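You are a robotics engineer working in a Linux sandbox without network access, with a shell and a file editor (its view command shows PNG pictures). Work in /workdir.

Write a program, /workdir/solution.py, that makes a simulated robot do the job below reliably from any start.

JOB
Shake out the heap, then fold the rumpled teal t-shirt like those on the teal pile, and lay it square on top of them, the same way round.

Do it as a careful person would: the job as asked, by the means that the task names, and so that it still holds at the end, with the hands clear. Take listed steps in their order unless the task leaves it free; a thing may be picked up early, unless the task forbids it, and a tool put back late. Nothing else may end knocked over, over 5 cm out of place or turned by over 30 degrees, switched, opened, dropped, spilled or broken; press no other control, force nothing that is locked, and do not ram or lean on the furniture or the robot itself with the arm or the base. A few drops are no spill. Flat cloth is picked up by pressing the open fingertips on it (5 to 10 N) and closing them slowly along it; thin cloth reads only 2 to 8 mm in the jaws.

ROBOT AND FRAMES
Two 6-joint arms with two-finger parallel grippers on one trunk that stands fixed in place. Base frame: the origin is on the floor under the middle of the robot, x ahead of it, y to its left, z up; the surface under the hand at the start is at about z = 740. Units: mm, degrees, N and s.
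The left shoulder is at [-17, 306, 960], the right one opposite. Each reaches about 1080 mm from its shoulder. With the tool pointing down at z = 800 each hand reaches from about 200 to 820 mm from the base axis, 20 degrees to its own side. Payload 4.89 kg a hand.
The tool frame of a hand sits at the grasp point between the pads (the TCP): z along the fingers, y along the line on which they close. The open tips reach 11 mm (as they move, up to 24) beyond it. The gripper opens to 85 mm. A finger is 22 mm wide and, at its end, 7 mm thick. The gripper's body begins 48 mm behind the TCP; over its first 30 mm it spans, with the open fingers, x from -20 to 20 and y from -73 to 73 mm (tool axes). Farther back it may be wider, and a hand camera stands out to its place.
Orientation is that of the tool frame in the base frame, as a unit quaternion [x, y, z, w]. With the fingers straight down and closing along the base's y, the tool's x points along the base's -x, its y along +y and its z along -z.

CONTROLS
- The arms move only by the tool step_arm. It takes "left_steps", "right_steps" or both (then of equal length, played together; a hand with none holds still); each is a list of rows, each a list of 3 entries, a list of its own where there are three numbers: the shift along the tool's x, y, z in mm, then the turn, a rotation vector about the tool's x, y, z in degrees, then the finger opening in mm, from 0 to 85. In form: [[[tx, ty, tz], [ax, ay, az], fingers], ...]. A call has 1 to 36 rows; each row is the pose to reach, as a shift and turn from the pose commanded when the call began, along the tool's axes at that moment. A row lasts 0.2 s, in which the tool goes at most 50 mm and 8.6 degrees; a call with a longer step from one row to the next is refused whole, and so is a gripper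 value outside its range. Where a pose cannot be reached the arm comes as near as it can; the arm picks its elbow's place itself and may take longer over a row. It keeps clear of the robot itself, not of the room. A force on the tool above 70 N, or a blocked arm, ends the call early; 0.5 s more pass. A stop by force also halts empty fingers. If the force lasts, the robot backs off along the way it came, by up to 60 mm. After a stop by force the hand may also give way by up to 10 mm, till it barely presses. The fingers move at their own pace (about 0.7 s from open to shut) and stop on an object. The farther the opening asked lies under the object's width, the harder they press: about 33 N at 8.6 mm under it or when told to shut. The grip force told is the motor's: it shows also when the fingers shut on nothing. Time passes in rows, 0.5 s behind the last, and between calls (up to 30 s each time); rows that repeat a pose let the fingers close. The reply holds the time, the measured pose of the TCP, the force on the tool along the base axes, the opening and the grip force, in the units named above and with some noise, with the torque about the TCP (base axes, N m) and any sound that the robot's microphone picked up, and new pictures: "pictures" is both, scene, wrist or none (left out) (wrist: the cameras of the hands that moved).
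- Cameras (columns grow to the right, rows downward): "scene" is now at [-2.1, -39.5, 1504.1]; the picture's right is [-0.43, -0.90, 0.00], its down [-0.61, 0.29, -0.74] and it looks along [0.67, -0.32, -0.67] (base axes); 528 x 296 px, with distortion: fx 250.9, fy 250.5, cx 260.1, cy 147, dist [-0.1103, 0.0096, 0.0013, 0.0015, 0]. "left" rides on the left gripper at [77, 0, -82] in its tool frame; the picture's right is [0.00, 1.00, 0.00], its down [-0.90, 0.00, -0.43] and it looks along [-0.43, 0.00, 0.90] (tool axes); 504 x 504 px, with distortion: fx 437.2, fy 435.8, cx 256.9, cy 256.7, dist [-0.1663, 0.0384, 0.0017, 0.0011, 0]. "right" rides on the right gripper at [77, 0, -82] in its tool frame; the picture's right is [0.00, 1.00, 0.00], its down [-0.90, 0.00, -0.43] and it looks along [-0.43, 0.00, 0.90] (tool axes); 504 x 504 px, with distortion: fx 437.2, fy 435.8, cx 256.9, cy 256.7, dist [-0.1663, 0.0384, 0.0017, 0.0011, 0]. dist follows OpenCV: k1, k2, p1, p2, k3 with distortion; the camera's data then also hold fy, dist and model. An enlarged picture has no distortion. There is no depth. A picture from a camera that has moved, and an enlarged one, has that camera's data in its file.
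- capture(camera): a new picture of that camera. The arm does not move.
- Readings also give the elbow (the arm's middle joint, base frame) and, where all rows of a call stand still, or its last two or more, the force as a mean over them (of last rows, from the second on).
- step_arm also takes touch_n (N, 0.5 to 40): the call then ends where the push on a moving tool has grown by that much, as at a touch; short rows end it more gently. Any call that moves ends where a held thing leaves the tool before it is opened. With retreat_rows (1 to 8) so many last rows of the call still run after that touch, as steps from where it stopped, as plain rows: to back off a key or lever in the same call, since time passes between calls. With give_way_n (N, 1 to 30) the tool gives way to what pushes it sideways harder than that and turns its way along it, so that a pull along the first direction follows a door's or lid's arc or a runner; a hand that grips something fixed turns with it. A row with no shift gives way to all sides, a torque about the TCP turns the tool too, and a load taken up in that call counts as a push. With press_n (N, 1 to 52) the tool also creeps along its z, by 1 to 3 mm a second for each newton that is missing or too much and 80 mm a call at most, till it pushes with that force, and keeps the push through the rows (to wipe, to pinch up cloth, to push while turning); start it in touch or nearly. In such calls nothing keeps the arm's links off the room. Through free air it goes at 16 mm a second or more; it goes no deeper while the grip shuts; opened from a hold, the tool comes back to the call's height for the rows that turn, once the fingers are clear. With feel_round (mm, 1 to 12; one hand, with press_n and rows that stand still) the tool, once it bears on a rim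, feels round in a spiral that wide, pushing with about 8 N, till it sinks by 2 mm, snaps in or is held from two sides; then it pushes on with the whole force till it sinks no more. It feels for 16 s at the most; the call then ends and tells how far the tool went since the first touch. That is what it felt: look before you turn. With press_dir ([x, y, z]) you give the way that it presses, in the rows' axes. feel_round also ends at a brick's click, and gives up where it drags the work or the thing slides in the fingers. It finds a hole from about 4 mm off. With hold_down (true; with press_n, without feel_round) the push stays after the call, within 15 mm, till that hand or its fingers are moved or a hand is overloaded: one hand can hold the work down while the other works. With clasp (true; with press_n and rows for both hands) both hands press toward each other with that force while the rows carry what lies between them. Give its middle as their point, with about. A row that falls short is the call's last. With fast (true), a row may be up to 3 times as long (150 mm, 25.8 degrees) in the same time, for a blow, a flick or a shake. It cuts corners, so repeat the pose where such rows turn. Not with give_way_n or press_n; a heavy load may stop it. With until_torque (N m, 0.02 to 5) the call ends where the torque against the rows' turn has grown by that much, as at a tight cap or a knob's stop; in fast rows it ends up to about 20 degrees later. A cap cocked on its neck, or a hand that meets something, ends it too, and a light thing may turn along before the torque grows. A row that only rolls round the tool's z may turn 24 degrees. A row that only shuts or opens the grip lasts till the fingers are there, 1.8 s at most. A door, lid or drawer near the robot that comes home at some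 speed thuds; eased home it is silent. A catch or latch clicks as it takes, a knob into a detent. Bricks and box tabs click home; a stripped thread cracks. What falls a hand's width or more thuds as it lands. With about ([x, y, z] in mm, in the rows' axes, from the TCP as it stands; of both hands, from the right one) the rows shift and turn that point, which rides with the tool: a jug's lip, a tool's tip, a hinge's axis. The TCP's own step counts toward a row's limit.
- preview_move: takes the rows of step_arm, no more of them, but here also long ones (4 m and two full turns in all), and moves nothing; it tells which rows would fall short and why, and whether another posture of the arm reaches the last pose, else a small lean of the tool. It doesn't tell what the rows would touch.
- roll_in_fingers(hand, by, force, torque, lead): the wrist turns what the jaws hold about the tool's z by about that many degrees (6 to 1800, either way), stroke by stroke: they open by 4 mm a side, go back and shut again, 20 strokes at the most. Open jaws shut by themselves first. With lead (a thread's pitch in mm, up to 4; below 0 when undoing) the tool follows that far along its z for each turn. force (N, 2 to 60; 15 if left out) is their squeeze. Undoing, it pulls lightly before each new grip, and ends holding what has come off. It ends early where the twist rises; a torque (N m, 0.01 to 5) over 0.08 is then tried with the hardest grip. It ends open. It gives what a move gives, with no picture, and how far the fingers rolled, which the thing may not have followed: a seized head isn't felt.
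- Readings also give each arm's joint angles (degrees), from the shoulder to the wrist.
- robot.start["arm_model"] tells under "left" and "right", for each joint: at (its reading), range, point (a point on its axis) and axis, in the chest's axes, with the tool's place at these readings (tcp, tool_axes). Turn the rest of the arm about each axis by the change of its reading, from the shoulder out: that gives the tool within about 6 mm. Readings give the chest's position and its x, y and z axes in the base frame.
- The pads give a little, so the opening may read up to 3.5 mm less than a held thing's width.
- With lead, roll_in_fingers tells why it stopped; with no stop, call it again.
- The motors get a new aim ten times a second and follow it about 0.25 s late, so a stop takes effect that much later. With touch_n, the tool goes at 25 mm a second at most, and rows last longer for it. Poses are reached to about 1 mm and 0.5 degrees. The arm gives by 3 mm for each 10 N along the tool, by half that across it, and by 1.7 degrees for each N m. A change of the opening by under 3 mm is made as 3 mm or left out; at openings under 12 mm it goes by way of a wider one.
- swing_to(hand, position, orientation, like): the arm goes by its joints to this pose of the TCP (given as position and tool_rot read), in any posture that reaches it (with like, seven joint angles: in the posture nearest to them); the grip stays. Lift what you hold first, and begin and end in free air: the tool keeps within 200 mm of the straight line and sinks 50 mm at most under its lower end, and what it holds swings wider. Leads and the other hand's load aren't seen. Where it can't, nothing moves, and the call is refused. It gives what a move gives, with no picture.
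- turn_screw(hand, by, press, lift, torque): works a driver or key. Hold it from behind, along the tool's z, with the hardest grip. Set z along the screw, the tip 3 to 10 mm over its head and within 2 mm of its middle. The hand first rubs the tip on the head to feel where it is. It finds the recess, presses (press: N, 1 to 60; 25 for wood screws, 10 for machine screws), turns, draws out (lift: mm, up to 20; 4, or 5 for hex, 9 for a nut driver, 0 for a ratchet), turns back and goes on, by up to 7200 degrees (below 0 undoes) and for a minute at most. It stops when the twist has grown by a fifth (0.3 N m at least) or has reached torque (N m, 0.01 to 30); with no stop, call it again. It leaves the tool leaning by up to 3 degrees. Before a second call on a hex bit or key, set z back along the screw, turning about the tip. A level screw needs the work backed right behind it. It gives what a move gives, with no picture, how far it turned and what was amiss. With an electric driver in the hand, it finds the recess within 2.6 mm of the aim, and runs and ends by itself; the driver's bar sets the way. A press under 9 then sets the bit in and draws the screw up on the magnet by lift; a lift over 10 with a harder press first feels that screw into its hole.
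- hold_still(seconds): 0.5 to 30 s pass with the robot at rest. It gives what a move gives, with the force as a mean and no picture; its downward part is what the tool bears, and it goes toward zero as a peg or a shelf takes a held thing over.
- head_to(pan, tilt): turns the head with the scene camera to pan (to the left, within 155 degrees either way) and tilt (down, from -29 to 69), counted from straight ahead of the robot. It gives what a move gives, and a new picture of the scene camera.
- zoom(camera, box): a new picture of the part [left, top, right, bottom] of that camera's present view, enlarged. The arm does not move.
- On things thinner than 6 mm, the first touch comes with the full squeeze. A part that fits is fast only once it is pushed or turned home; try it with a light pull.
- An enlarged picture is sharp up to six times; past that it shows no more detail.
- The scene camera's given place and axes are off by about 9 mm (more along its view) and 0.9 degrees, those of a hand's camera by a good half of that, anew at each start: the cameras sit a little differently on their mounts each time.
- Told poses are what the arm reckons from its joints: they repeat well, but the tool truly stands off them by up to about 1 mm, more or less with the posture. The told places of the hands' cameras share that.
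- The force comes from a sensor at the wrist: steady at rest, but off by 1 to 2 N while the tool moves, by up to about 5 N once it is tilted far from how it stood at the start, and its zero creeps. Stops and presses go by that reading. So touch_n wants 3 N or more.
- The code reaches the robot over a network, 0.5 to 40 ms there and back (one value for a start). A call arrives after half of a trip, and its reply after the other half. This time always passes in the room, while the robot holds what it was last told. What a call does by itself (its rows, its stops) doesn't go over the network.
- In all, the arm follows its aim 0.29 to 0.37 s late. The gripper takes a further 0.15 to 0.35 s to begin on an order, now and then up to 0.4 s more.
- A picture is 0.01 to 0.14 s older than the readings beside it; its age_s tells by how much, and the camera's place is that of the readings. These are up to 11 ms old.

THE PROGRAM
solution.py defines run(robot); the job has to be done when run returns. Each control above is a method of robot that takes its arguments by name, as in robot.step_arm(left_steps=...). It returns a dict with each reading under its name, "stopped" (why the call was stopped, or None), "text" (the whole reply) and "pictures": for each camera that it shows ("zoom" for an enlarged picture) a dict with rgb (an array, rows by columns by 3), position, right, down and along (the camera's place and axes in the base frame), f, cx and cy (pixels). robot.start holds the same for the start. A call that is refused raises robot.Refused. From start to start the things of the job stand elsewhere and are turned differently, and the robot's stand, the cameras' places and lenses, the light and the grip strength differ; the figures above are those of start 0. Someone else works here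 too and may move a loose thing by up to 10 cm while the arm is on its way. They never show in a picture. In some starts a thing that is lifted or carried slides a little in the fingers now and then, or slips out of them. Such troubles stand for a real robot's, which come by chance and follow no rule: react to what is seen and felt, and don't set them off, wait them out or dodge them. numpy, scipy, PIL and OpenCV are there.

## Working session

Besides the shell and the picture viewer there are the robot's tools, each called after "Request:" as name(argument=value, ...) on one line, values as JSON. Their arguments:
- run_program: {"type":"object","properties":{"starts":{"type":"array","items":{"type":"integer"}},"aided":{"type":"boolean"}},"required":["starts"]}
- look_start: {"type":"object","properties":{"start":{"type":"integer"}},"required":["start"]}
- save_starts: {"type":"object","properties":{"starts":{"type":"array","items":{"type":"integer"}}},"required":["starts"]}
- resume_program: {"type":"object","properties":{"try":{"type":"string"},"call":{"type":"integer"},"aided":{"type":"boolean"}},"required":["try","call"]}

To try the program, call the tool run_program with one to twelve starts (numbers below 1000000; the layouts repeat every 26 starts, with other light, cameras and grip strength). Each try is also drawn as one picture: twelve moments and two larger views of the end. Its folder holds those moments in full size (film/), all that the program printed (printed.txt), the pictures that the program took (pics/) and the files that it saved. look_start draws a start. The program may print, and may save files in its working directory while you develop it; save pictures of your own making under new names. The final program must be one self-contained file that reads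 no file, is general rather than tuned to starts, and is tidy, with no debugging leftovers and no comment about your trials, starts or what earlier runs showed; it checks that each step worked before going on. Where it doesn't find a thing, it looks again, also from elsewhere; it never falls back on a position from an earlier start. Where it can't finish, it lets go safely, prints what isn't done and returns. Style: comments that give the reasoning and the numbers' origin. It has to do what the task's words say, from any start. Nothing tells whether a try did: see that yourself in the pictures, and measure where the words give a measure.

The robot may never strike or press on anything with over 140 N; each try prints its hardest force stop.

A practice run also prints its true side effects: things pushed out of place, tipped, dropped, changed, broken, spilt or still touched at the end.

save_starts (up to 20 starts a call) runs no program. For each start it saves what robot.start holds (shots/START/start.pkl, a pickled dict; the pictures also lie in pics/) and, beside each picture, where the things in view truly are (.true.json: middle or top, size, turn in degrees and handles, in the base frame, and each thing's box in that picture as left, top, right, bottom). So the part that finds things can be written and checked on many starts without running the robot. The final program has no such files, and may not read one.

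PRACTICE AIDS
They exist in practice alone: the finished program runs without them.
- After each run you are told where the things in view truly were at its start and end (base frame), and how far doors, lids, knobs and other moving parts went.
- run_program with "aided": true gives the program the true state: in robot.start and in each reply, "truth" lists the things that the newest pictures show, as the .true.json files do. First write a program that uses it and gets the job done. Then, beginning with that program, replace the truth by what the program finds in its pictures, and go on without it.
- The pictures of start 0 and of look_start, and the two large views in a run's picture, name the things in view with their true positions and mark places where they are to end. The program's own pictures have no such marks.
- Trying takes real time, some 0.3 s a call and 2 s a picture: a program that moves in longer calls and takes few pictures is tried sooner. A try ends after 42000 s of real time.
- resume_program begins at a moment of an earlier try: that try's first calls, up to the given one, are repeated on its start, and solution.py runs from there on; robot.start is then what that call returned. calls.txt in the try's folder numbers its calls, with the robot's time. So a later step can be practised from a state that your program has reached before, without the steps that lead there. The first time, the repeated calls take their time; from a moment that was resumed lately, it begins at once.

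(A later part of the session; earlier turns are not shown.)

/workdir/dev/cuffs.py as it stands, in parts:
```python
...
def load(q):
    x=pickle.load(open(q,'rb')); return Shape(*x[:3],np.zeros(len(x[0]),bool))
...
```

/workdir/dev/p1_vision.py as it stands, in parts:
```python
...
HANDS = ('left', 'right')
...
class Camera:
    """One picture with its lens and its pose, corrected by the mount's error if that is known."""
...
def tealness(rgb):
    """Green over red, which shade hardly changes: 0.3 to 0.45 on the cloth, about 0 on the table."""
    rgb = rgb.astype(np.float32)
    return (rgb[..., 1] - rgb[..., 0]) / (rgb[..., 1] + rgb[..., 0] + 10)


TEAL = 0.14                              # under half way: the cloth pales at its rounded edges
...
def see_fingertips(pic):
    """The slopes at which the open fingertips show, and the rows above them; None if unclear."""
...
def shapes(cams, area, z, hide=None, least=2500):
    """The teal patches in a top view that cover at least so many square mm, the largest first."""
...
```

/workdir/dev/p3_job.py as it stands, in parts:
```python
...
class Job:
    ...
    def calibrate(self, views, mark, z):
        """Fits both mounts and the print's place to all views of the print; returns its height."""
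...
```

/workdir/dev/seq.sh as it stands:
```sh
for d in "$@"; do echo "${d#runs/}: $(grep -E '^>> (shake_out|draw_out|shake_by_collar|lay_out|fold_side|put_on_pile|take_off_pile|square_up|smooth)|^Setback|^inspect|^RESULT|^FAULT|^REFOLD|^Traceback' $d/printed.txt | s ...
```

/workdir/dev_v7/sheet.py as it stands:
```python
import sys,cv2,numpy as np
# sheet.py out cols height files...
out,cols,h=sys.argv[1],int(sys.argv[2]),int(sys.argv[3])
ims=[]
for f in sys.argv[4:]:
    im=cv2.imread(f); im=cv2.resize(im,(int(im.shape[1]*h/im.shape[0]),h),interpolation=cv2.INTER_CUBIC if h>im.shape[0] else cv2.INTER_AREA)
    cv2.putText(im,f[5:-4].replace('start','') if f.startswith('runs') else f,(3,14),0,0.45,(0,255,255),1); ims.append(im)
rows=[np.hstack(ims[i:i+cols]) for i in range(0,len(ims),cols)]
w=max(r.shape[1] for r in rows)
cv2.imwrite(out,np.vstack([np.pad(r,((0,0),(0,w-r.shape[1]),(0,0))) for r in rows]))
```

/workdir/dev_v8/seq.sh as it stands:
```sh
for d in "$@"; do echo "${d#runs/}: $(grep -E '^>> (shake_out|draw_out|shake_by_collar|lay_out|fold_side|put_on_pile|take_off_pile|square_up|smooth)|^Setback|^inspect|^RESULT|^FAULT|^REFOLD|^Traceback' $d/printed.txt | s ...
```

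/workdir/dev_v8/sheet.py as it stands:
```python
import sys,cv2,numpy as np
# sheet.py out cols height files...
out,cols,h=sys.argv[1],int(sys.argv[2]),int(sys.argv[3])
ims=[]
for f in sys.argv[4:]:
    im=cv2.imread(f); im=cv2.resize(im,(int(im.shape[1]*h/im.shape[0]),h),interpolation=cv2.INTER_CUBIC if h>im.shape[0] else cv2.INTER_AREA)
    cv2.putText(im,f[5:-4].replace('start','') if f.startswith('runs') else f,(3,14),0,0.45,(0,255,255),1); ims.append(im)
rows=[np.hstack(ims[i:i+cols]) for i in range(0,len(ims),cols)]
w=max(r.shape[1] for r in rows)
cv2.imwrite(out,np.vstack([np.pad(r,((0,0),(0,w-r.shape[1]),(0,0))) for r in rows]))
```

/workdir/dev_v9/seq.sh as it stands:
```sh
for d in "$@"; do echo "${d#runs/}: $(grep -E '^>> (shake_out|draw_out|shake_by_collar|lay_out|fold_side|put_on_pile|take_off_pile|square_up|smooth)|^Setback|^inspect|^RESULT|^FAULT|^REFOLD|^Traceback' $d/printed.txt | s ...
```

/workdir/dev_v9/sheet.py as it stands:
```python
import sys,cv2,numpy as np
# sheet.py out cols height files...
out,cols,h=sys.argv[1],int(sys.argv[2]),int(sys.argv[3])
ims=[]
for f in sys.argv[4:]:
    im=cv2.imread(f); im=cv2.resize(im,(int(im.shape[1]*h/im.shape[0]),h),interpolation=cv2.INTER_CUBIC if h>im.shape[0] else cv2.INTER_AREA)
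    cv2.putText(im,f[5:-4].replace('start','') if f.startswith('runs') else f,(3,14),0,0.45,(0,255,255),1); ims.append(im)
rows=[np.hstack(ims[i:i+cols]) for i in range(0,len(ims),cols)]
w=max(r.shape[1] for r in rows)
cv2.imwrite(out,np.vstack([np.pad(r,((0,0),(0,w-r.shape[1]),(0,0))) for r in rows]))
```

Request:
run_program(starts=[193,194,195,196,197,198,199,200,201,202,203,204], aided=true)

```text
start 193: the program ran to its end; ended at 161 s after 59 calls; force stops 0; side effects: none; picture: runs/029_start193/film.png
truly, at the start (base frame, mm): teal t-shirt middle [732.0, -434.0, 772.0], its own corners (two of the hem, then the upper outer ends) [[653.0, -427.0, 741.0], [726.0, -430.0, 741.0], [767.0, -539.0, 741.0], [689.0, -350.0, 741.0]], the middle of its top edge [812.0, -469.0, 745.0], 21% lying open; folded teal t-shirt middle [436.0, -293.0, 777.0], turned -84.0 degrees; folded teal t-shirt middle [438.0, -298.0, 756.0], turned -87.0 degrees; shirt board middle [435.0, -298.0, 743.0], turned -86.0 degrees
truly, at the end (base frame, mm): teal t-shirt middle [421.0, -296.0, 802.0], its own corners (two of the hem, then the upper outer ends) [[511.0, -238.0, 797.0], [513.0, -311.0, 804.0], [444.0, -259.0, 819.0], [431.0, -278.0, 797.0]], the middle of its top edge [534.0, -290.0, 790.0], 28% lying open; folded teal t-shirt middle [436.0, -293.0, 777.0], turned -84.0 degrees; folded teal t-shirt middle [438.0, -298.0, 756.0], turned -87.0 degrees; shirt board middle [435.0, -298.0, 743.0], turned -86.0 degrees

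start 194: the program ran to its end; ended at 176 s after 62 calls; force stops 0; side effects: none; picture: runs/029_start194/film.png
truly, at the start (base frame, mm): teal t-shirt middle [734.0, -442.0, 772.0], its own corners (two of the hem, then the upper outer ends) [[658.0, -466.0, 741.0], [726.0, -441.0, 741.0], [805.0, -526.0, 741.0], [662.0, -381.0, 741.0]], the middle of its top edge [821.0, -445.0, 745.0], 21% lying open; folded teal t-shirt middle [405.0, -360.0, 777.0], turned -112.0 degrees; folded teal t-shirt middle [399.0, -364.0, 756.0], turned -114.0 degrees; shirt board middle [402.0, -365.0, 743.0], turned -113.0 degrees
truly, at the end (base frame, mm): teal t-shirt middle [393.0, -360.0, 801.0], its own corners (two of the hem, then the upper outer ends) [[492.0, -377.0, 802.0], [464.0, -451.0, 797.0], [453.0, -377.0, 808.0], [421.0, -391.0, 798.0]], the middle of its top edge [496.0, -397.0, 794.0], 28% lying open; folded teal t-shirt middle [405.0, -360.0, 777.0], turned -112.0 degrees; folded teal t-shirt middle [399.0, -364.0, 756.0], turned -114.0 degrees; shirt board middle [402.0, -365.0, 743.0], turned -113.0 degrees

start 195: the program ran to its end; ended at 152 s after 59 calls; force stops 0; side effects: none; picture: runs/029_start195/film.png
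truly, at the start (base frame, mm): teal t-shirt middle [710.0, -346.0, 772.0], its own corners (two of the hem, then the upper outer ends) [[633.0, -328.0, 741.0], [705.0, -341.0, 741.0], [730.0, -454.0, 741.0], [679.0, -257.0, 741.0]], the middle of its top edge [785.0, -392.0, 745.0], 21% lying open; folded teal t-shirt middle [458.0, -242.0, 777.0], turned -88.0 degrees; folded teal t-shirt middle [457.0, -250.0, 756.0], turned -91.0 degrees; shirt board middle [456.0, -247.0, 743.0], turned -89.0 degrees
truly, at the end (base frame, mm): teal t-shirt middle [445.0, -241.0, 802.0], its own corners (two of the hem, then the upper outer ends) [[543.0, -202.0, 799.0], [542.0, -273.0, 798.0], [477.0, -218.0, 814.0], [470.0, -226.0, 800.0]], the middle of its top edge [558.0, -246.0, 791.0], 29% lying open; folded teal t-shirt middle [458.0, -242.0, 777.0], turned -88.0 degrees; folded teal t-shirt middle [457.0, -250.0, 756.0], turned -91.0 degrees; shirt board middle [456.0, -247.0, 743.0], turned -89.0 degrees

start 196: the program ran to its end; ended at 180 s after 67 calls; force stops 0; side effects: none; picture: runs/029_start196/film.png
truly, at the start (base frame, mm): teal t-shirt middle [653.0, -448.0, 772.0], its own corners (two of the hem, then the upper outer ends) [[573.0, -447.0, 741.0], [646.0, -444.0, 741.0], [695.0, -550.0, 741.0], [603.0, -367.0, 741.0]], the middle of its top edge [735.0, -477.0, 745.0], 20% lying open; folded teal t-shirt middle [397.0, -297.0, 777.0], turned -83.0 degrees; folded teal t-shirt middle [399.0, -301.0, 756.0], turned -85.0 degrees; shirt board middle [396.0, -302.0, 743.0], turned -84.0 degrees
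truly, at the end (base frame, mm): teal t-shirt middle [387.0, -286.0, 804.0], its own corners (two of the hem, then the upper outer ends) [[475.0, -241.0, 789.0], [456.0, -279.0, 792.0], [450.0, -271.0, 812.0], [420.0, -293.0, 805.0]], the middle of its top edge [512.0, -274.0, 790.0], 28% lying open; folded teal t-shirt middle [397.0, -297.0, 777.0], turned -83.0 degrees; folded teal t-shirt middle [399.0, -301.0, 756.0], turned -85.0 degrees; shirt board middle [396.0, -302.0, 743.0], turned -84.0 degrees

start 197: the program ran to its end; ended at 154 s after 59 calls; force stops 0; side effects: none; picture: runs/029_start197/film.png
truly, at the start (base frame, mm): teal t-shirt middle [754.0, -437.0, 772.0], its own corners (two of the hem, then the upper outer ends) [[676.0, -429.0, 741.0], [748.0, -433.0, 741.0], [787.0, -543.0, 741.0], [713.0, -352.0, 741.0]], the middle of its top edge [833.0, -474.0, 745.0], 20% lying open; folded teal t-shirt middle [401.0, -288.0, 777.0], turned -86.0 degrees; folded teal t-shirt middle [403.0, -294.0, 756.0], turned -89.0 degrees
truly, at the end (base frame, mm): teal t-shirt middle [388.0, -289.0, 801.0], its own corners (two of the hem, then the upper outer ends) [[480.0, -247.0, 797.0], [482.0, -313.0, 798.0], [432.0, -261.0, 811.0], [409.0, -287.0, 798.0]], the middle of its top edge [500.0, -278.0, 790.0], 28% lying open; folded teal t-shirt middle [401.0, -288.0, 777.0], turned -86.0 degrees; folded teal t-shirt middle [403.0, -294.0, 756.0], turned -89.0 degrees; shirt board middle [400.0, -293.0, 743.0], turned -88.0 degrees

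start 198: the program ran to its end; ended at 203 s after 77 calls; force stops 0; side effects: camp tee is still touched; picture: runs/029_start198/film.png
truly, at the start (base frame, mm): teal t-shirt middle [700.0, -473.0, 772.0], its own corners (two of the hem, then the upper outer ends) [[622.0, -489.0, 741.0], [692.0, -471.0, 741.0], [763.0, -564.0, 741.0], [634.0, -405.0, 741.0]], the middle of its top edge [786.0, -484.0, 745.0], 21% lying open; folded teal t-shirt middle [406.0, -270.0, 777.0], turned -85.0 degrees; folded teal t-shirt middle [408.0, -276.0, 756.0], turned -88.0 degrees
truly, at the end (base frame, mm): teal t-shirt middle [516.0, 77.0, 747.0], its own corners (two of the hem, then the upper outer ends) [[290.0, 151.0, 742.0], [297.0, -13.0, 742.0], [601.0, -87.0, 743.0], [599.0, 104.0, 744.0]], the middle of its top edge [714.0, 95.0, 742.0], 68% lying open; folded teal t-shirt middle [406.0, -270.0, 777.0], turned -85.0 degrees; shirt board middle [405.0, -275.0, 743.0], turned -86.0 degrees; folded teal t-shirt middle [408.0, -276.0, 756.0], turned -88.0 degrees

start 199: the program ran to its end; ended at 171 s after 62 calls; force stops 0; side effects: none; picture: runs/029_start199/film.png
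truly, at the start (base frame, mm): teal t-shirt middle [651.0, -451.0, 772.0], its own corners (two of the hem, then the upper outer ends) [[572.0, -446.0, 741.0], [645.0, -447.0, 741.0], [689.0, -555.0, 741.0], [605.0, -368.0, 741.0]], the middle of its top edge [732.0, -484.0, 745.0], 21% lying open; folded teal t-shirt middle [387.0, -320.0, 777.0], turned -104.0 degrees; folded teal t-shirt middle [383.0, -330.0, 756.0], turned -106.0 degrees; shirt board middle [384.0, -325.0, 743.0], turned -105.0 degrees
truly, at the end (base frame, mm): teal t-shirt middle [379.0, -322.0, 800.0], its own corners (two of the hem, then the upper outer ends) [[490.0, -293.0, 792.0], [443.0, -414.0, 792.0], [429.0, -320.0, 803.0], [409.0, -353.0, 802.0]], the middle of its top edge [491.0, -351.0, 789.0], 30% lying open; folded teal t-shirt middle [387.0, -320.0, 777.0], turned -103.0 degrees; folded teal t-shirt middle [383.0, -330.0, 756.0], turned -106.0 degrees; shirt board middle [384.0, -325.0, 743.0], turned -105.0 degrees

start 200: the program ran to its end; ended at 747 s after 386 calls; force stops 0; side effects: none; picture: runs/029_start200/film.png
truly, at the start (base frame, mm): teal t-shirt middle [739.0, -353.0, 772.0], its own corners (two of the hem, then the upper outer ends) [[665.0, -325.0, 741.0], [735.0, -347.0, 741.0], [745.0, -463.0, 741.0], [721.0, -260.0, 741.0]], the middle of its top edge [807.0, -408.0, 745.0], 21% lying open; folded teal t-shirt middle [401.0, -341.0, 777.0], turned -105.0 degrees; folded teal t-shirt middle [397.0, -349.0, 756.0], turned -108.0 degrees; shirt board middle [399.0, -345.0, 743.0], turned -107.0 degrees
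truly, at the end (base frame, mm): teal t-shirt middle [739.0, -353.0, 772.0], its own corners (two of the hem, then the upper outer ends) [[665.0, -325.0, 741.0], [735.0, -347.0, 741.0], [745.0, -463.0, 741.0], [721.0, -260.0, 741.0]], the middle of its top edge [807.0, -408.0, 745.0], 21% lying open; folded teal t-shirt middle [401.0, -341.0, 777.0], turned -105.0 degrees; folded teal t-shirt middle [397.0, -349.0, 756.0], turned -108.0 degrees; shirt board middle [399.0, -345.0, 743.0], turned -107.0 degrees

start 201: the program ran to its end; ended at 161 s after 59 calls; force stops 0; side effects: none; picture: runs/029_start201/film.png
truly, at the start (base frame, mm): teal t-shirt middle [683.0, -470.0, 772.0], its own corners (two of the hem, then the upper outer ends) [[608.0, -495.0, 741.0], [676.0, -469.0, 741.0], [757.0, -553.0, 741.0], [610.0, -410.0, 741.0]], the middle of its top edge [770.0, -470.0, 745.0], 21% lying open; folded teal t-shirt middle [413.0, -359.0, 777.0], turned -95.0 degrees; folded teal t-shirt middle [411.0, -373.0, 756.0], turned -98.0 degrees; shirt board middle [411.0, -364.0, 743.0], turned -97.0 degrees
truly, at the end (base frame, mm): teal t-shirt middle [399.0, -360.0, 800.0], its own corners (two of the hem, then the upper outer ends) [[518.0, -287.0, 796.0], [485.0, -424.0, 798.0], [469.0, -362.0, 801.0], [410.0, -374.0, 800.0]], the middle of its top edge [508.0, -368.0, 792.0], 30% lying open; folded teal t-shirt middle [413.0, -359.0, 777.0], turned -95.0 degrees; folded teal t-shirt middle [411.0, -373.0, 756.0], turned -98.0 degrees; shirt board middle [411.0, -364.0, 743.0], turned -97.0 degrees

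start 202: the program ran to its end; ended at 160 s after 60 calls; force stops 0; side effects: none; picture: runs/029_start202/film.png
truly, at the start (base frame, mm): teal t-shirt middle [685.0, -469.0, 772.0], its own corners (two of the hem, then the upper outer ends) [[608.0, -449.0, 741.0], [679.0, -464.0, 741.0], [702.0, -578.0, 741.0], [656.0, -379.0, 741.0]], the middle of its top edge [758.0, -517.0, 745.0], 20% lying open; folded teal t-shirt middle [425.0, -297.0, 777.0], turned -105.0 degrees; folded teal t-shirt middle [421.0, -306.0, 756.0], turned -108.0 degrees; shirt board middle [422.0, -302.0, 743.0], turned -106.0 degrees
truly, at the end (base frame, mm): teal t-shirt middle [412.0, -298.0, 801.0], its own corners (two of the hem, then the upper outer ends) [[534.0, -281.0, 793.0], [483.0, -378.0, 798.0], [449.0, -272.0, 808.0], [425.0, -311.0, 796.0]], the middle of its top edge [519.0, -331.0, 789.0], 27% lying open; folded teal t-shirt middle [425.0, -297.0, 777.0], turned -105.0 degrees; folded teal t-shirt middle [420.0, -306.0, 756.0], turned -108.0 degrees; shirt board middle [422.0, -302.0, 743.0], turned -106.0 degrees

start 203: the program ran to its end; ended at 157 s after 59 calls; force stops 0; side effects: none; picture: runs/029_start203/film.png
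truly, at the start (base frame, mm): teal t-shirt middle [694.0, -348.0, 772.0], its own corners (two of the hem, then the upper outer ends) [[617.0, -328.0, 741.0], [688.0, -343.0, 741.0], [710.0, -457.0, 741.0], [665.0, -258.0, 741.0]], the middle of its top edge [766.0, -396.0, 745.0], 20% lying open; folded teal t-shirt middle [411.0, -257.0, 777.0], turned -73.0 degrees; folded teal t-shirt middle [413.0, -261.0, 756.0], turned -75.0 degrees; shirt board middle [411.0, -262.0, 743.0], turned -74.0 degrees
truly, at the end (base frame, mm): teal t-shirt middle [397.0, -263.0, 801.0], its own corners (two of the hem, then the upper outer ends) [[479.0, -209.0, 796.0], [497.0, -272.0, 798.0], [440.0, -243.0, 800.0], [420.0, -268.0, 802.0]], the middle of its top edge [502.0, -229.0, 789.0], 28% lying open; folded teal t-shirt middle [411.0, -257.0, 777.0], turned -73.0 degrees; folded teal t-shirt middle [413.0, -261.0, 756.0], turned -75.0 degrees; shirt board middle [411.0, -262.0, 743.0], turned -74.0 degrees

start 204: the program ran to its end; ended at 156 s after 59 calls; force stops 0; side effects: none; picture: runs/029_start204/film.png
truly, at the start (base frame, mm): teal t-shirt middle [745.0, -386.0, 772.0], its own corners (two of the hem, then the upper outer ends) [[669.0, -364.0, 741.0], [740.0, -381.0, 741.0], [759.0, -496.0, 741.0], [719.0, -295.0, 741.0]], the middle of its top edge [816.0, -436.0, 745.0], 20% lying open; folded teal t-shirt middle [419.0, -339.0, 777.0], turned -72.0 degrees; folded teal t-shirt middle [421.0, -344.0, 756.0], turned -74.0 degrees; shirt board middle [419.0, -344.0, 743.0], turned -73.0 degrees
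truly, at the end (base frame, mm): teal t-shirt middle [404.0, -345.0, 803.0], its own corners (two of the hem, then the upper outer ends) [[495.0, -280.0, 789.0], [494.0, -341.0, 801.0], [414.0, -299.0, 805.0], [430.0, -376.0, 809.0]], the middle of its top edge [506.0, -311.0, 790.0], 25% lying open; folded teal t-shirt middle [419.0, -339.0, 777.0], turned -72.0 degrees; folded teal t-shirt middle [421.0, -344.0, 756.0], turned -74.0 degrees; shirt board middle [419.0, -344.0, 743.0], turned -73.0 degrees
```

```bash
cd /workdir; sh dev/seq.sh runs/029_* | cut -c1-200; for k in 200 198; do echo == $k; grep -v '^ *$' runs/029_start$k/printed.txt | sed '/solution.py/,$d' | grep -vE '^    truth|shift|piles|^\[survey|lifted|tips' | cut -c1-170 | head -36; done;  grep Setback runs/029_start200/printed.txt | sort | uniq -c; python3 dev/sheet.py view/a.png 4 400 $(ls runs/029_start200/pics/*.png | sed -n '3,10p')
```

```text
029_start193: S L F F P ok RESULT None 
029_start194: S L F F P sq ok RESULT None 
029_start195: S L F F P ok RESULT None 
029_start196: S L F F P smooth smooth ok RESULT None 
029_start197: S L F F P ok RESULT None 
029_start198: S L [stopped in row 36 (left hand): the held thing left the tool] S S L F F 
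029_start199: S L F F P sq ok RESULT None 
029_start200: [the views of the pile disagree.] [the views of the pile disagree.] [the views of the pile disagree.] [the views of the pile disagree.] [the views of the pile disagree.] [the views of th
029_start201: S L F F P sq inspect the shirt is not the size of the others CAP 
029_start202: S L F F P ok RESULT None 
029_start203: S L F F P ok RESULT None 
029_start204: S L F F P ok RESULT None 
== 200
layout 18 {'cap': 200, 'noredo': True, 'watch': False, 'hemjaw': 0}
Setback: the views of the pile disagree.
>> put_down t 20.3 True
Setback: the views of the pile disagree.
>> put_down t 43.8 True
Setback: the views of the pile disagree.
>> put_down t 66.5 True
Setback: the views of the pile disagree.
>> put_down t 90.2 True
Setback: the views of the pile disagree.
>> put_down t 112.8 True
Setback: the views of the pile disagree.
>> put_down t 135.3 True
Setback: the views of the pile disagree.
>> put_down t 157.1 True
Setback: the views of the pile disagree.
>> put_down t 179.5 True
Setback: the views of the pile disagree.
>> put_down t 201.8 True
Setback: the views of the pile disagree.
>> put_down t 224.4 True
Setback: the views of the pile disagree.
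>> put_down t 247.2 True
Setback: the views of the pile disagree.
>> put_down t 269.1 True
Setback: the views of the pile disagree.
>> put_down t 291.6 True
Setback: the views of the pile disagree.
>> put_down t 314.3 True
Setback: the views of the pile disagree.
>> put_down t 336.6 True
Setback: the views of the pile disagree.
>> put_down t 360.3 True
Setback: the views of the pile disagree.
>> put_down t 383.0 True
Setback: the views of the pile disagree.
== 198
layout 16 {'cap': 200, 'noredo': True, 'watch': False, 'hemjaw': 0}
pile [ 400.3 -272. ] 5.1 183.1 230.2 top 776.9 print 3714
>> find_shirt t 18.1
>> shake_out t 23.9
[pinched] real 113 t 31 L z766.9 F5.3 o2.0 g31 R z766.2 F5.6 o2.4 g31
>> shake_and_lay t 42.0
    spread False 313.9 [607.2  66.7] 48.4 L [147. 186.  91.  64.  59.   0.] R [284. 223. 105.  51. -21.   0.] hem True
>> lay_out t 52.2
[pinched] real 709 t 63 L z766.9 F5.5 o7.7 g5 R z766.0 F6.0 o6.8 g6
Setback: stopped in row 36 (left hand): the held thing left the tool; the commanded pose is now the measured one.
>> put_down t 71.1 True
>> trail t 75.2
>> find_shirt t 87.0
    spread False 440.3 [380.6 199.3] -43.0 L [49. 54. 77. 71. 79. 78.] R [84. 52. 90. 78. 42. 14.] hem False
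>> shake_out t 93.2
[pinched] real 1217 t 108 L z766.2 F5.7 o2.9 g31 R z767.9 F1.1 o2.9 g20
>> shake_and_lay t 113.8
    spread False 338.6 [604.5 216.7] -46.5 L [253. 165.  91.  41.  -5. -25.] R [131. 214. 107.  99.  89.  73.] hem False
>> shake_out t 123.9
[pinched] real 1506 t 131 L z766.3 F6.5 o3.5 g31 R z765.9 F5.2 o3.3 g31
>> shake_and_lay t 135.8
    spread False 317.3 [528.1 169.2] -13.6 L [139. 158. 262. 154. -43.   0.] R [131. 176. 146. 127. 192.   0.] hem True
>> lay_out t 145.7
[pinched] real 1840 t 154 L z767.0 F6.7 o4.0 g26 R z765.9 F5.6 o3.5 g30
    spread True 436.7 [287.7 102.2] -0.3 L [154. 161. 161. 181. 228. 184.] R [150. 162. 159. 174. 197. 181.] hem True
>> fold_side t 169.9 1
[pinched] real 2161 t 181 L z766.7 F5.9 o4.0 g7 R z765.7 F5.4 o3.5 g9
    spread True 434.4 [288.8 112.2] -0.4 L [86. 88. 88. 87. 88. 88.] R [148. 159. 158. 182. 204. 182.] hem False
>> fold_side t 192.1 -1
[pinched] real 2324 t 203 L z766.6 F6.3 o3.5 g31 R z766.1 F6.0 o4.4 g10
                  ~~~~~~^^
     32 Setback: the views of the pile disagree.
```

View /workdir/view/a.png

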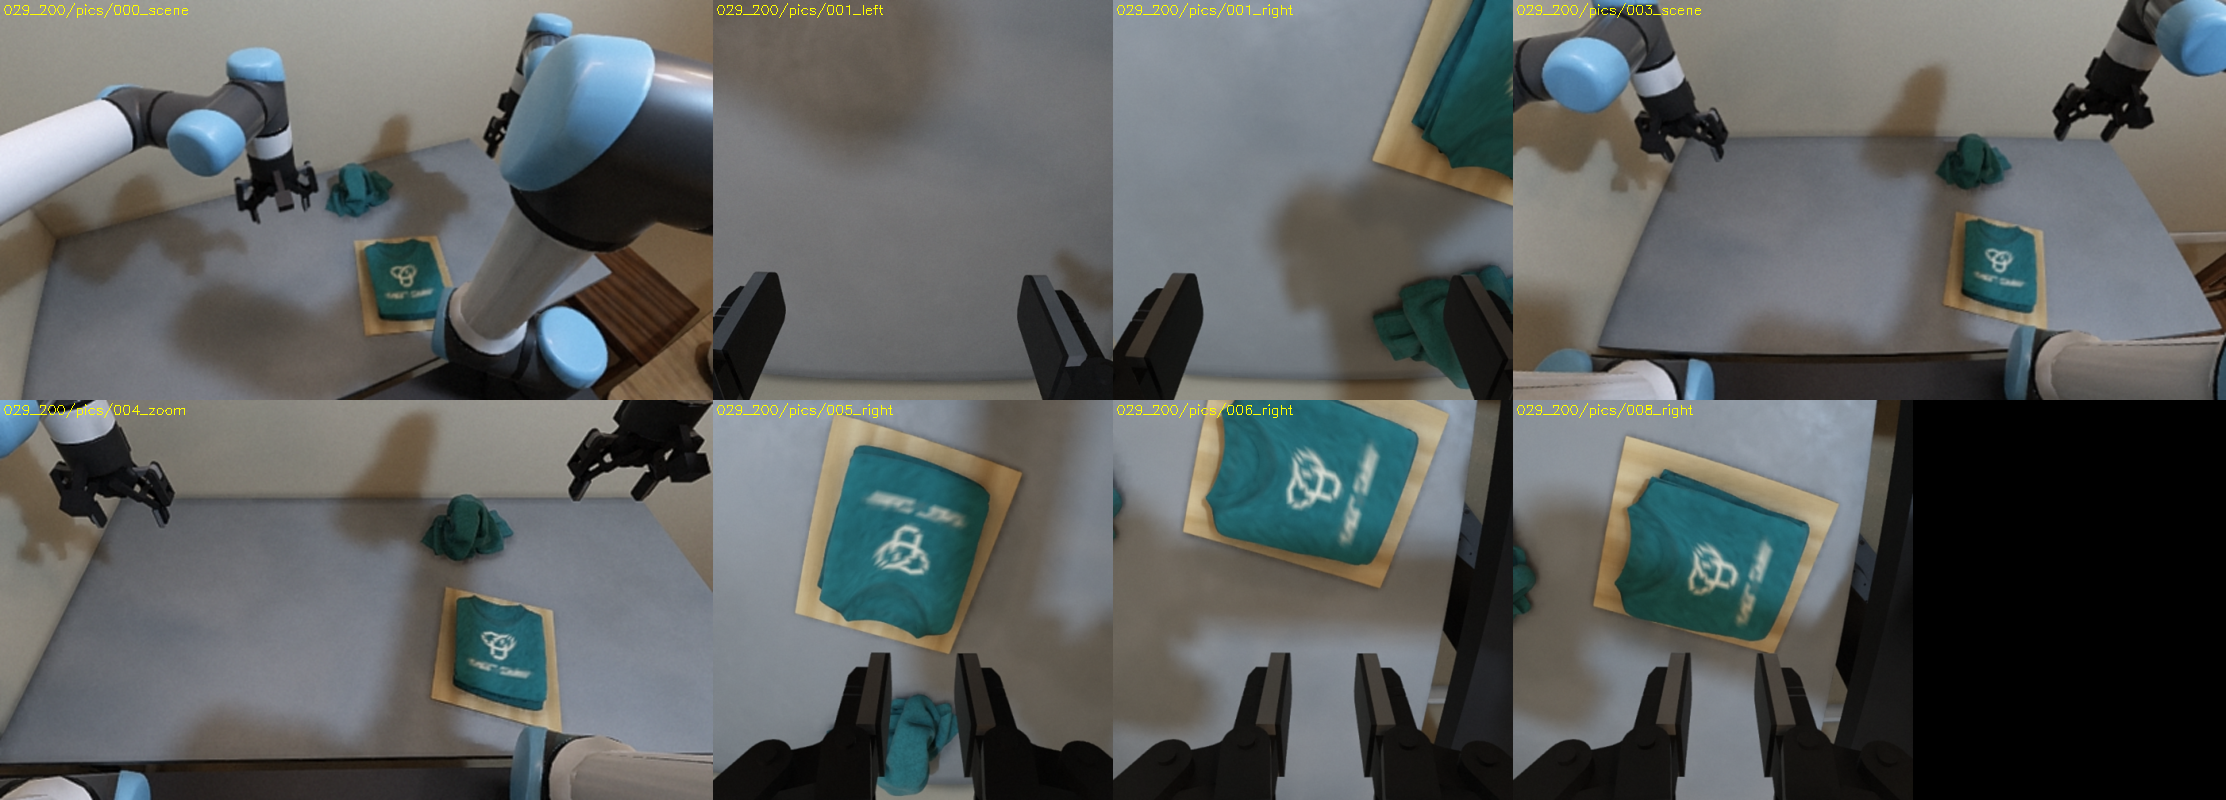

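```bash
cd /workdir; cat > dev/calib.py <<'E'
import sys,glob,json
for f in ('p1_vision','p2_motion','p3_job'): exec(open('/workdir/dev/%s.py'%f).read())
np.set_printoptions(precision=1,suppress=True,linewidth=220)
def pic(q):
    d=json.load(open(q[:-3]+'json')); d['rgb']=cv2.imread(q)[:,:,::-1].copy(); return d
LS=least_squares; LAST=[None]
def least_squares(*a,**k):
    LAST[0]=LS(*a,**k); return LAST[0]
for d in sys.argv[1:]:
    if not glob.glob(d+'/pics/001_left.png'): continue
    job=Job.__new__(Job); job.mount={h:np.zeros(6) for h in HANDS}; job.clear_rows={h:295 for h in HANDS}; job.fingertips={}; out=d[5:]
    for h in HANDS:
        p=pic(d+'/pics/001_%s.png'%h); f=see_fingertips(p)
        out+=' | teal %5d'%(tealness(cv2.GaussianBlur(p['rgb'],(0,0),2))[290:,np.r_[:130,-130:0]]>TEAL).sum()
        if f:
            fit=least_squares(mount_misfit,np.zeros(6),args=(f[0],)); out+=' cost %4.1f rows %d'%(fit.cost,f[1])
            if fit.cost<15: job.fingertips[h],job.clear_rows[h]=f; job.mount[h]=fit.x
        else: out+=' unclear'
    files=sorted(glob.glob(d+'/pics/*.png')); i=[k for k,q in enumerate(files) if 'zoom' in q][0]
    printed=[s for s in shapes([Camera(pic(files[i]))],(190,990,-890,590),785) if len(s.print)>300]
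    mark=max(printed,key=lambda s:s.area/len(s.outline)**2).print.mean(axis=0)
    views=[(q.split('_')[-1][:-4],pic(q)) for q in files[i+1:i+5] if 'scene' not in q]
    try: job.calibrate(views,mark,785.)
    except Setback as e: out+=' FAIL'
    out+=' || cost %4.1f z %.1f'%(LAST[0].cost,LAST[0].x[-1])
    if 'FAIL' in out: print(LAST[0].fun,LAST[0].x)
    job.fingertips={}; job.mount={h:np.zeros(6) for h in HANDS}
    try: job.calibrate(views,mark,785.)
    except Setback as e: out+=' FAIL'
    print(out,'| without: cost %4.1f z %.1f'%(LAST[0].cost,LAST[0].x[-1]))
E
python3 dev/calib.py runs/02[2379]_*
```

```text
022_start131 | teal     0 cost  1.6 rows 347 | teal  9949 cost  1.9 rows 324 || cost  4.7 z 776.6 | without: cost  1.0 z 778.4
022_start132 | teal     0 cost  0.9 rows 324 | teal 10647 cost  3.6 rows 338 || cost  7.6 z 778.3 | without: cost  4.9 z 775.4
022_start133 | teal     0 cost  2.9 rows 343 | teal  6411 cost  0.4 rows 327 || cost  4.1 z 776.2 | without: cost  2.4 z 777.4
022_start135 | teal     0 cost  0.7 rows 321 | teal  9725 cost  1.8 rows 343 || cost  3.1 z 780.9 | without: cost  1.4 z 782.0
022_start136 | teal     0 cost  1.8 rows 320 | teal  6417 cost  6.4 rows 315 || cost 16.7 z 780.7 | without: cost  0.4 z 775.0
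022_start141 | teal     0 cost  1.2 rows 345 | teal  7266 cost  0.6 rows 331 || cost  2.7 z 783.1 | without: cost  1.5 z 785.3
022_start144 | teal     0 cost  3.1 rows 329 | teal  7404 cost  3.3 rows 356 || cost  7.3 z 776.1 | without: cost  2.5 z 782.7
022_start145 | teal     0 cost  3.4 rows 334 | teal  5585 cost  0.8 rows 334 || cost  8.5 z 773.5 | without: cost  4.2 z 779.3
022_start146 | teal     0 cost  1.5 rows 332 | teal  6186 cost  1.2 rows 320 || cost  3.5 z 777.8 | without: cost  1.3 z 774.4
022_start148 | teal     0 cost  0.7 rows 318 | teal  7122 cost 10.9 rows 345 || cost 14.2 z 781.2 | without: cost  1.8 z 784.9
022_start150 | teal     0 cost  2.3 rows 348 | teal  6584 cost  1.2 rows 333 || cost  3.8 z 778.8 | without: cost  1.0 z 784.9
022_start151 | teal     0 cost  0.4 rows 327 | teal  8811 cost  0.7 rows 328 || cost  2.4 z 779.0 | without: cost  0.3 z 776.8
023_start156 | teal     0 cost  1.7 rows 324 | teal  6444 cost  3.2 rows 332 || cost  9.6 z 773.5 | without: cost  1.7 z 773.3
023_start160 | teal     0 cost  1.3 rows 327 | teal  6539 cost  1.8 rows 323 || cost  4.2 z 780.0 | without: cost  3.2 z 780.9
023_start163 | teal     0 cost  0.2 rows 333 | teal  6172 cost  0.2 rows 332 || cost  2.3 z 776.6 | without: cost  0.9 z 779.5
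023_start164 | teal     0 cost  0.5 rows 332 | teal  7639 cost  0.8 rows 340 || cost  1.7 z 779.6 | without: cost  0.5 z 781.6
023_start165 | teal     0 cost  2.5 rows 354 | teal  8039 cost  1.4 rows 337 || cost  4.7 z 777.9 | without: cost  1.9 z 785.4
023_start166 | teal     0 cost  0.2 rows 336 | teal  4506 cost  1.5 rows 337 || cost  1.9 z 780.8 | without: cost  1.5 z 782.5
023_start168 | teal     0 cost  1.5 rows 337 | teal  5139 cost  3.4 rows 328 || cost  5.7 z 778.3 | without: cost  2.1 z 775.7
023_start173 | teal     0 cost  2.8 rows 304 | teal  7295 cost  2.3 rows 312 || cost  6.4 z 778.1 | without: cost  3.8 z 772.7
023_start175 | teal     0 cost  7.2 rows 340 | teal  5691 cost  1.5 rows 317 || cost  9.3 z 782.4 | without: cost  5.7 z 781.2
023_start179 | teal     0 cost  0.5 rows 339 | teal  5850 cost  3.0 rows 333 || cost  4.3 z 778.2 | without: cost  1.1 z 784.0
023_start180 | teal     0 cost  1.0 rows 322 | teal 10483 cost  0.3 rows 332 || cost  1.9 z 780.8 | without: cost  0.7 z 778.0
023_start181 | teal     0 cost  2.5 rows 346 | teal  7206 cost  0.8 rows 345 || cost  7.3 z 774.9 | without: cost  0.4 z 784.2
027_start182 | teal     0 cost  1.0 rows 344 | teal  5741 cost  2.0 rows 319 || cost  4.8 z 781.5 | without: cost  2.8 z 782.9
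027_start183 | teal     0 cost  1.4 rows 344 | teal 12260 cost  4.1 rows 354 || cost  7.2 z 777.9 | without: cost  1.0 z 790.7
027_start184 | teal     0 cost  2.1 rows 347 | teal 10299 cost  1.3 rows 336 || cost  4.2 z 777.6 | without: cost  0.7 z 783.4
027_start185 | teal     0 cost  2.2 rows 317 | teal  6835 cost  0.7 rows 330 || cost  4.1 z 777.7 | without: cost  0.4 z 777.6
027_start186 | teal     0 cost  2.5 rows 328 | teal  5711 cost  0.9 rows 331 || cost  5.2 z 778.2 | without: cost  3.0 z 782.9
027_start187 | teal     0 cost  2.3 rows 341 | teal  8778 cost  0.1 rows 332 || cost  2.7 z 779.6 | without: cost  0.5 z 781.1
027_start188 | teal     0 cost  1.8 rows 329 | teal  6938 cost 12.3 rows 326 || cost 26.3 z 777.6 | without: cost  1.1 z 774.7
027_start189 | teal     0 cost  1.6 rows 345 | teal  6414 cost  0.5 rows 326 || cost  2.5 z 777.1 | without: cost  0.8 z 780.4
027_start190 | teal     0 cost  2.3 rows 327 | teal  6836 cost  1.4 rows 338 || cost  4.7 z 778.0 | without: cost  1.3 z 784.4
027_start191 | teal     0 cost  2.7 rows 309 | teal  5606 cost  2.4 rows 316 || cost  9.9 z 779.3 | without: cost  4.3 z 773.0
027_start192 | teal     0 cost  6.6 rows 316 | teal  7820 cost  2.3 rows 333 || cost 10.5 z 780.9 | without: cost  5.3 z 778.6
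027_start207 | teal     0 cost  1.4 rows 349 | teal  5409 cost  1.4 rows 319 || cost  3.4 z 779.8 | without: cost  2.7 z 782.3
029_start193 | teal     0 cost  3.1 rows 327 | teal  7836 cost  1.8 rows 328 || cost  5.8 z 777.0 | without: cost  1.8 z 780.9
029_start194 | teal     0 cost  6.0 rows 368 | teal  6118 cost  0.6 rows 328 || cost  7.4 z 779.2 | without: cost  4.2 z 786.5
029_start195 | teal     0 cost  2.4 rows 347 | teal  6450 cost  6.2 rows 315 || cost 10.2 z 783.7 | without: cost  5.0 z 782.8
029_start196 | teal     0 cost  2.9 rows 319 | teal  8848 cost  1.3 rows 329 || cost  5.3 z 778.8 | without: cost  3.8 z 778.6
029_start197 | teal     0 cost  3.7 rows 320 | teal  8073 cost  1.5 rows 345 || cost  5.7 z 782.2 | without: cost  1.6 z 786.6
029_start198 | teal     0 cost  0.8 rows 319 | teal  7574 cost  9.5 rows 355 || cost 12.2 z 776.9 | without: cost  3.5 z 786.0
029_start199 | teal     0 cost  3.3 rows 353 | teal  6722 cost  0.9 rows 317 || cost  6.5 z 773.2 | without: cost  2.5 z 777.3
[ 0.2  0.2  0.5 -0.4  2.2 -1.  -0.7 -0.  -0.8 -0.8 -1.2 -2.1  2.8  0.8  2.7 -2.8 -3.7 -3.4 -3.2 -0.7 -1.8 -0.  -1.1  3.8  0.4 -2.2 -0.8  0.1] [   6.5   -3.    -3.3   -0.    -0.3   -0.3    8.2   -8.4  -18.3   -1.2   -1.1   -0.3  395.1 -326.8  777.2]
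029_start200 | teal     0 cost  3.1 rows 337 | teal  7155 cost 13.8 rows 337 FAIL || cost 48.9 z 777.2 | without: cost  1.2 z 782.9
029_start201 | teal     0 cost  0.9 rows 325 | teal  5245 cost  1.1 rows 323 || cost  3.1 z 783.1 | without: cost  1.4 z 782.2
029_start202 | teal     0 cost  1.9 rows 331 | teal  5401 cost  3.3 rows 354 || cost  7.2 z 776.5 | without: cost  2.4 z 781.9
029_start203 | teal     0 cost  2.2 rows 327 | teal  6785 cost  8.0 rows 305 || cost 12.6 z 782.9 | without: cost  3.8 z 780.2
029_start204 | teal     0 cost  0.7 rows 343 | teal  6754 cost  2.9 rows 330 || cost  4.8 z 777.3 | without: cost  0.4 z 783.3
```

```bash
cd /workdir; python3 - <<'E'
import glob,cv2,numpy as np,re
ims=[]
for d in sorted(glob.glob('runs/029_*')):
    L=open(d+'/printed.txt').read().split('\n'); P=[l for i,l in enumerate(L) if l.startswith('[lifted]')]
    for q,l in zip(sorted(glob.glob(d+'/lift*.png')),P):
        im=cv2.imread(q)[110:400,100:410].astype(float); g=im.sum(2); g=np.clip(g/np.percentile(g[(im[...,1]>im[...,2]*1.5)],98)*230,0,255).astype(np.uint8); g=cv2.cvtColor(g,cv2.COLOR_GRAY2BGR)
        o=re.findall(r'o[\d.]+ g\d+',l)[len(ims)%2]
        cv2.putText(g,d[-3:]+(' jaw40 ' if int(d[-3:])%2 else ' jaw30 ')+o,(3,16),0,0.55,(0,0,255),1); ims.append(g)
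ims+=[ims[0]*0]*(-len(ims)%6)
cv2.imwrite('view/a.png',np.vstack([np.hstack(ims[i:i+6]) for i in range(0,len(ims),6)]))
E
python3 dev/cuffs.py runs/029_*; python3 dev/bite.py runs/029_*
```

```text
029 194 | top 34 L 310  150  8 R 328 -232  4 | top 21 L 325  -46  6 R 329 -239 10 e  87 | top 24 L 323  -53  1 R 340   20  6 hem   26  -53 edges  92  90
029 201 | top 28 L 293  187  8 R 329 -212  1 | top 21 L 309  -33  9 R 326 -228  2 e  81 | top 25 L 307  -26  8 R 345   28  5 hem   58  -44 edges  86  93
029 202 | top 28 L 295  200  3 R 323 -225  3 | top 23 L 304   -3  8 R 327 -235  3 e  87 | top 25 L 297    1  4 R 322   36 15 hem   47  -75 edges  91  89
029 195 | top 37 L 317  173  7 R 300 -160  4 | top 35 L 323    7  7 R 305 -169  5 e  86 | top 26 L 321   22  7 R 340   30 13 hem   45  -41 edges  97  89
029 197 | top 33 L 302  173  9 R 327 -229  3 | top 21 L 316  -13  4 R 327 -237  3 e  85 | top 26 L 313   -8  4 R 323   41 14 hem   36  -48 edges  88  89
029 199 | top 34 L 296  135  8 R 299 -187  7 | top 31 L 310  -37  6 R 297 -199  8 e  88 | top 29 L 306  -37  5 R 328   25 11 hem   41  -53 edges  92 102
029 203 | top 27 L 292  187 12 R 373 -145 19 | top 27 L 315  -24  7 R 371 -152 17 e  84 | top 29 L 311  -20  3 R 347  -10 10 hem   47  -16 edges  95  81
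029 204 | top 33 L 299  189 12 R 326 -212  1 | top 30 L 312  -39 10 R 327 -221  1 e  92 | top 29 L 310  -54  6 R 322   32 10 hem   43  -48 edges  86  85
029 193 | top 34 L 289  182  3 R 293 -183  8 | top 27 L 308   38  9 R 289 -192  8 e  91 | top 30 L 307   41  8 R 329   29 24 hem   44  -37 edges  95  92
029 196 | top 23 L 297  194 10 R 366 -133 16 | top 30 L 307   -2 10 R 365 -135 17 e  88 | top 38 L 303    2  8 R 342   17  5 hem   31  -14 edges  93  82
029 196 strip 182 177 178 top 778 | dt 12  z 771.0 766.4 F  6.2  5.2 o 6.8 4.0 g 14 24 | top 843 cz 806 far 185 pleat  30 collar -11
029 204 strip 199 177 173 top 769 | dt 13  z 768.1 769.2 F  7.0  4.8 o 5.7 6.5 g 35 30 | top 829 cz 803 far 181 pleat   5 collar   1
029 199 strip 196 192 197 top 769 | dt 13  z 768.7 768.7 F  5.4  6.2 o 6.5 5.9 g 18 15 | top 823 cz 800 far 213 pleat   6 collar  -9
029 201 strip 203 184 180 top 765 | dt 13  z 768.0 768.2 F  7.2  6.7 o 6.0 6.4 g 20 26 | top 826 cz 800 far 219 pleat   3 collar   1
029 202 strip 212 184 180 top 765 | dt 11  z 768.3 768.8 F  4.7  7.6 o 6.3 7.1 g 14 22 | top 823 cz 801 far 188 pleat   4 collar -11
029 193 strip 198 193 190 top 770 | dt 12  z 768.1 768.9 F  6.0  6.4 o 6.5 6.5 g 36 34 | top 827 cz 802 far 195 pleat   4 collar  -9
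029 194 strip 194 188 184 top 764 | dt 14  z 768.2 768.5 F  5.2  6.6 o 7.2 6.7 g 26 22 | top 822 cz 801 far 205 pleat   3 collar  -1
029 195 strip 192 187 185 top 766 | dt 10  z 768.6 769.1 F  7.1  6.2 o 6.8 7.3 g 13 13 | top 824 cz 802 far 195 pleat   4 collar  -7
029 197 strip 192 180 177 top 766 | dt 12  z 768.4 768.8 F  6.0  6.4 o 8.4 7.2 g 18 17 | top 825 cz 801 far 189 pleat   2 collar   1
029 203 strip 186 175 176 top 769 | dt 10  z 768.5 769.4 F  6.9  6.4 o 7.2 7.6 g 28 21 | top 826 cz 801 far 187 pleat   5 collar   0
```

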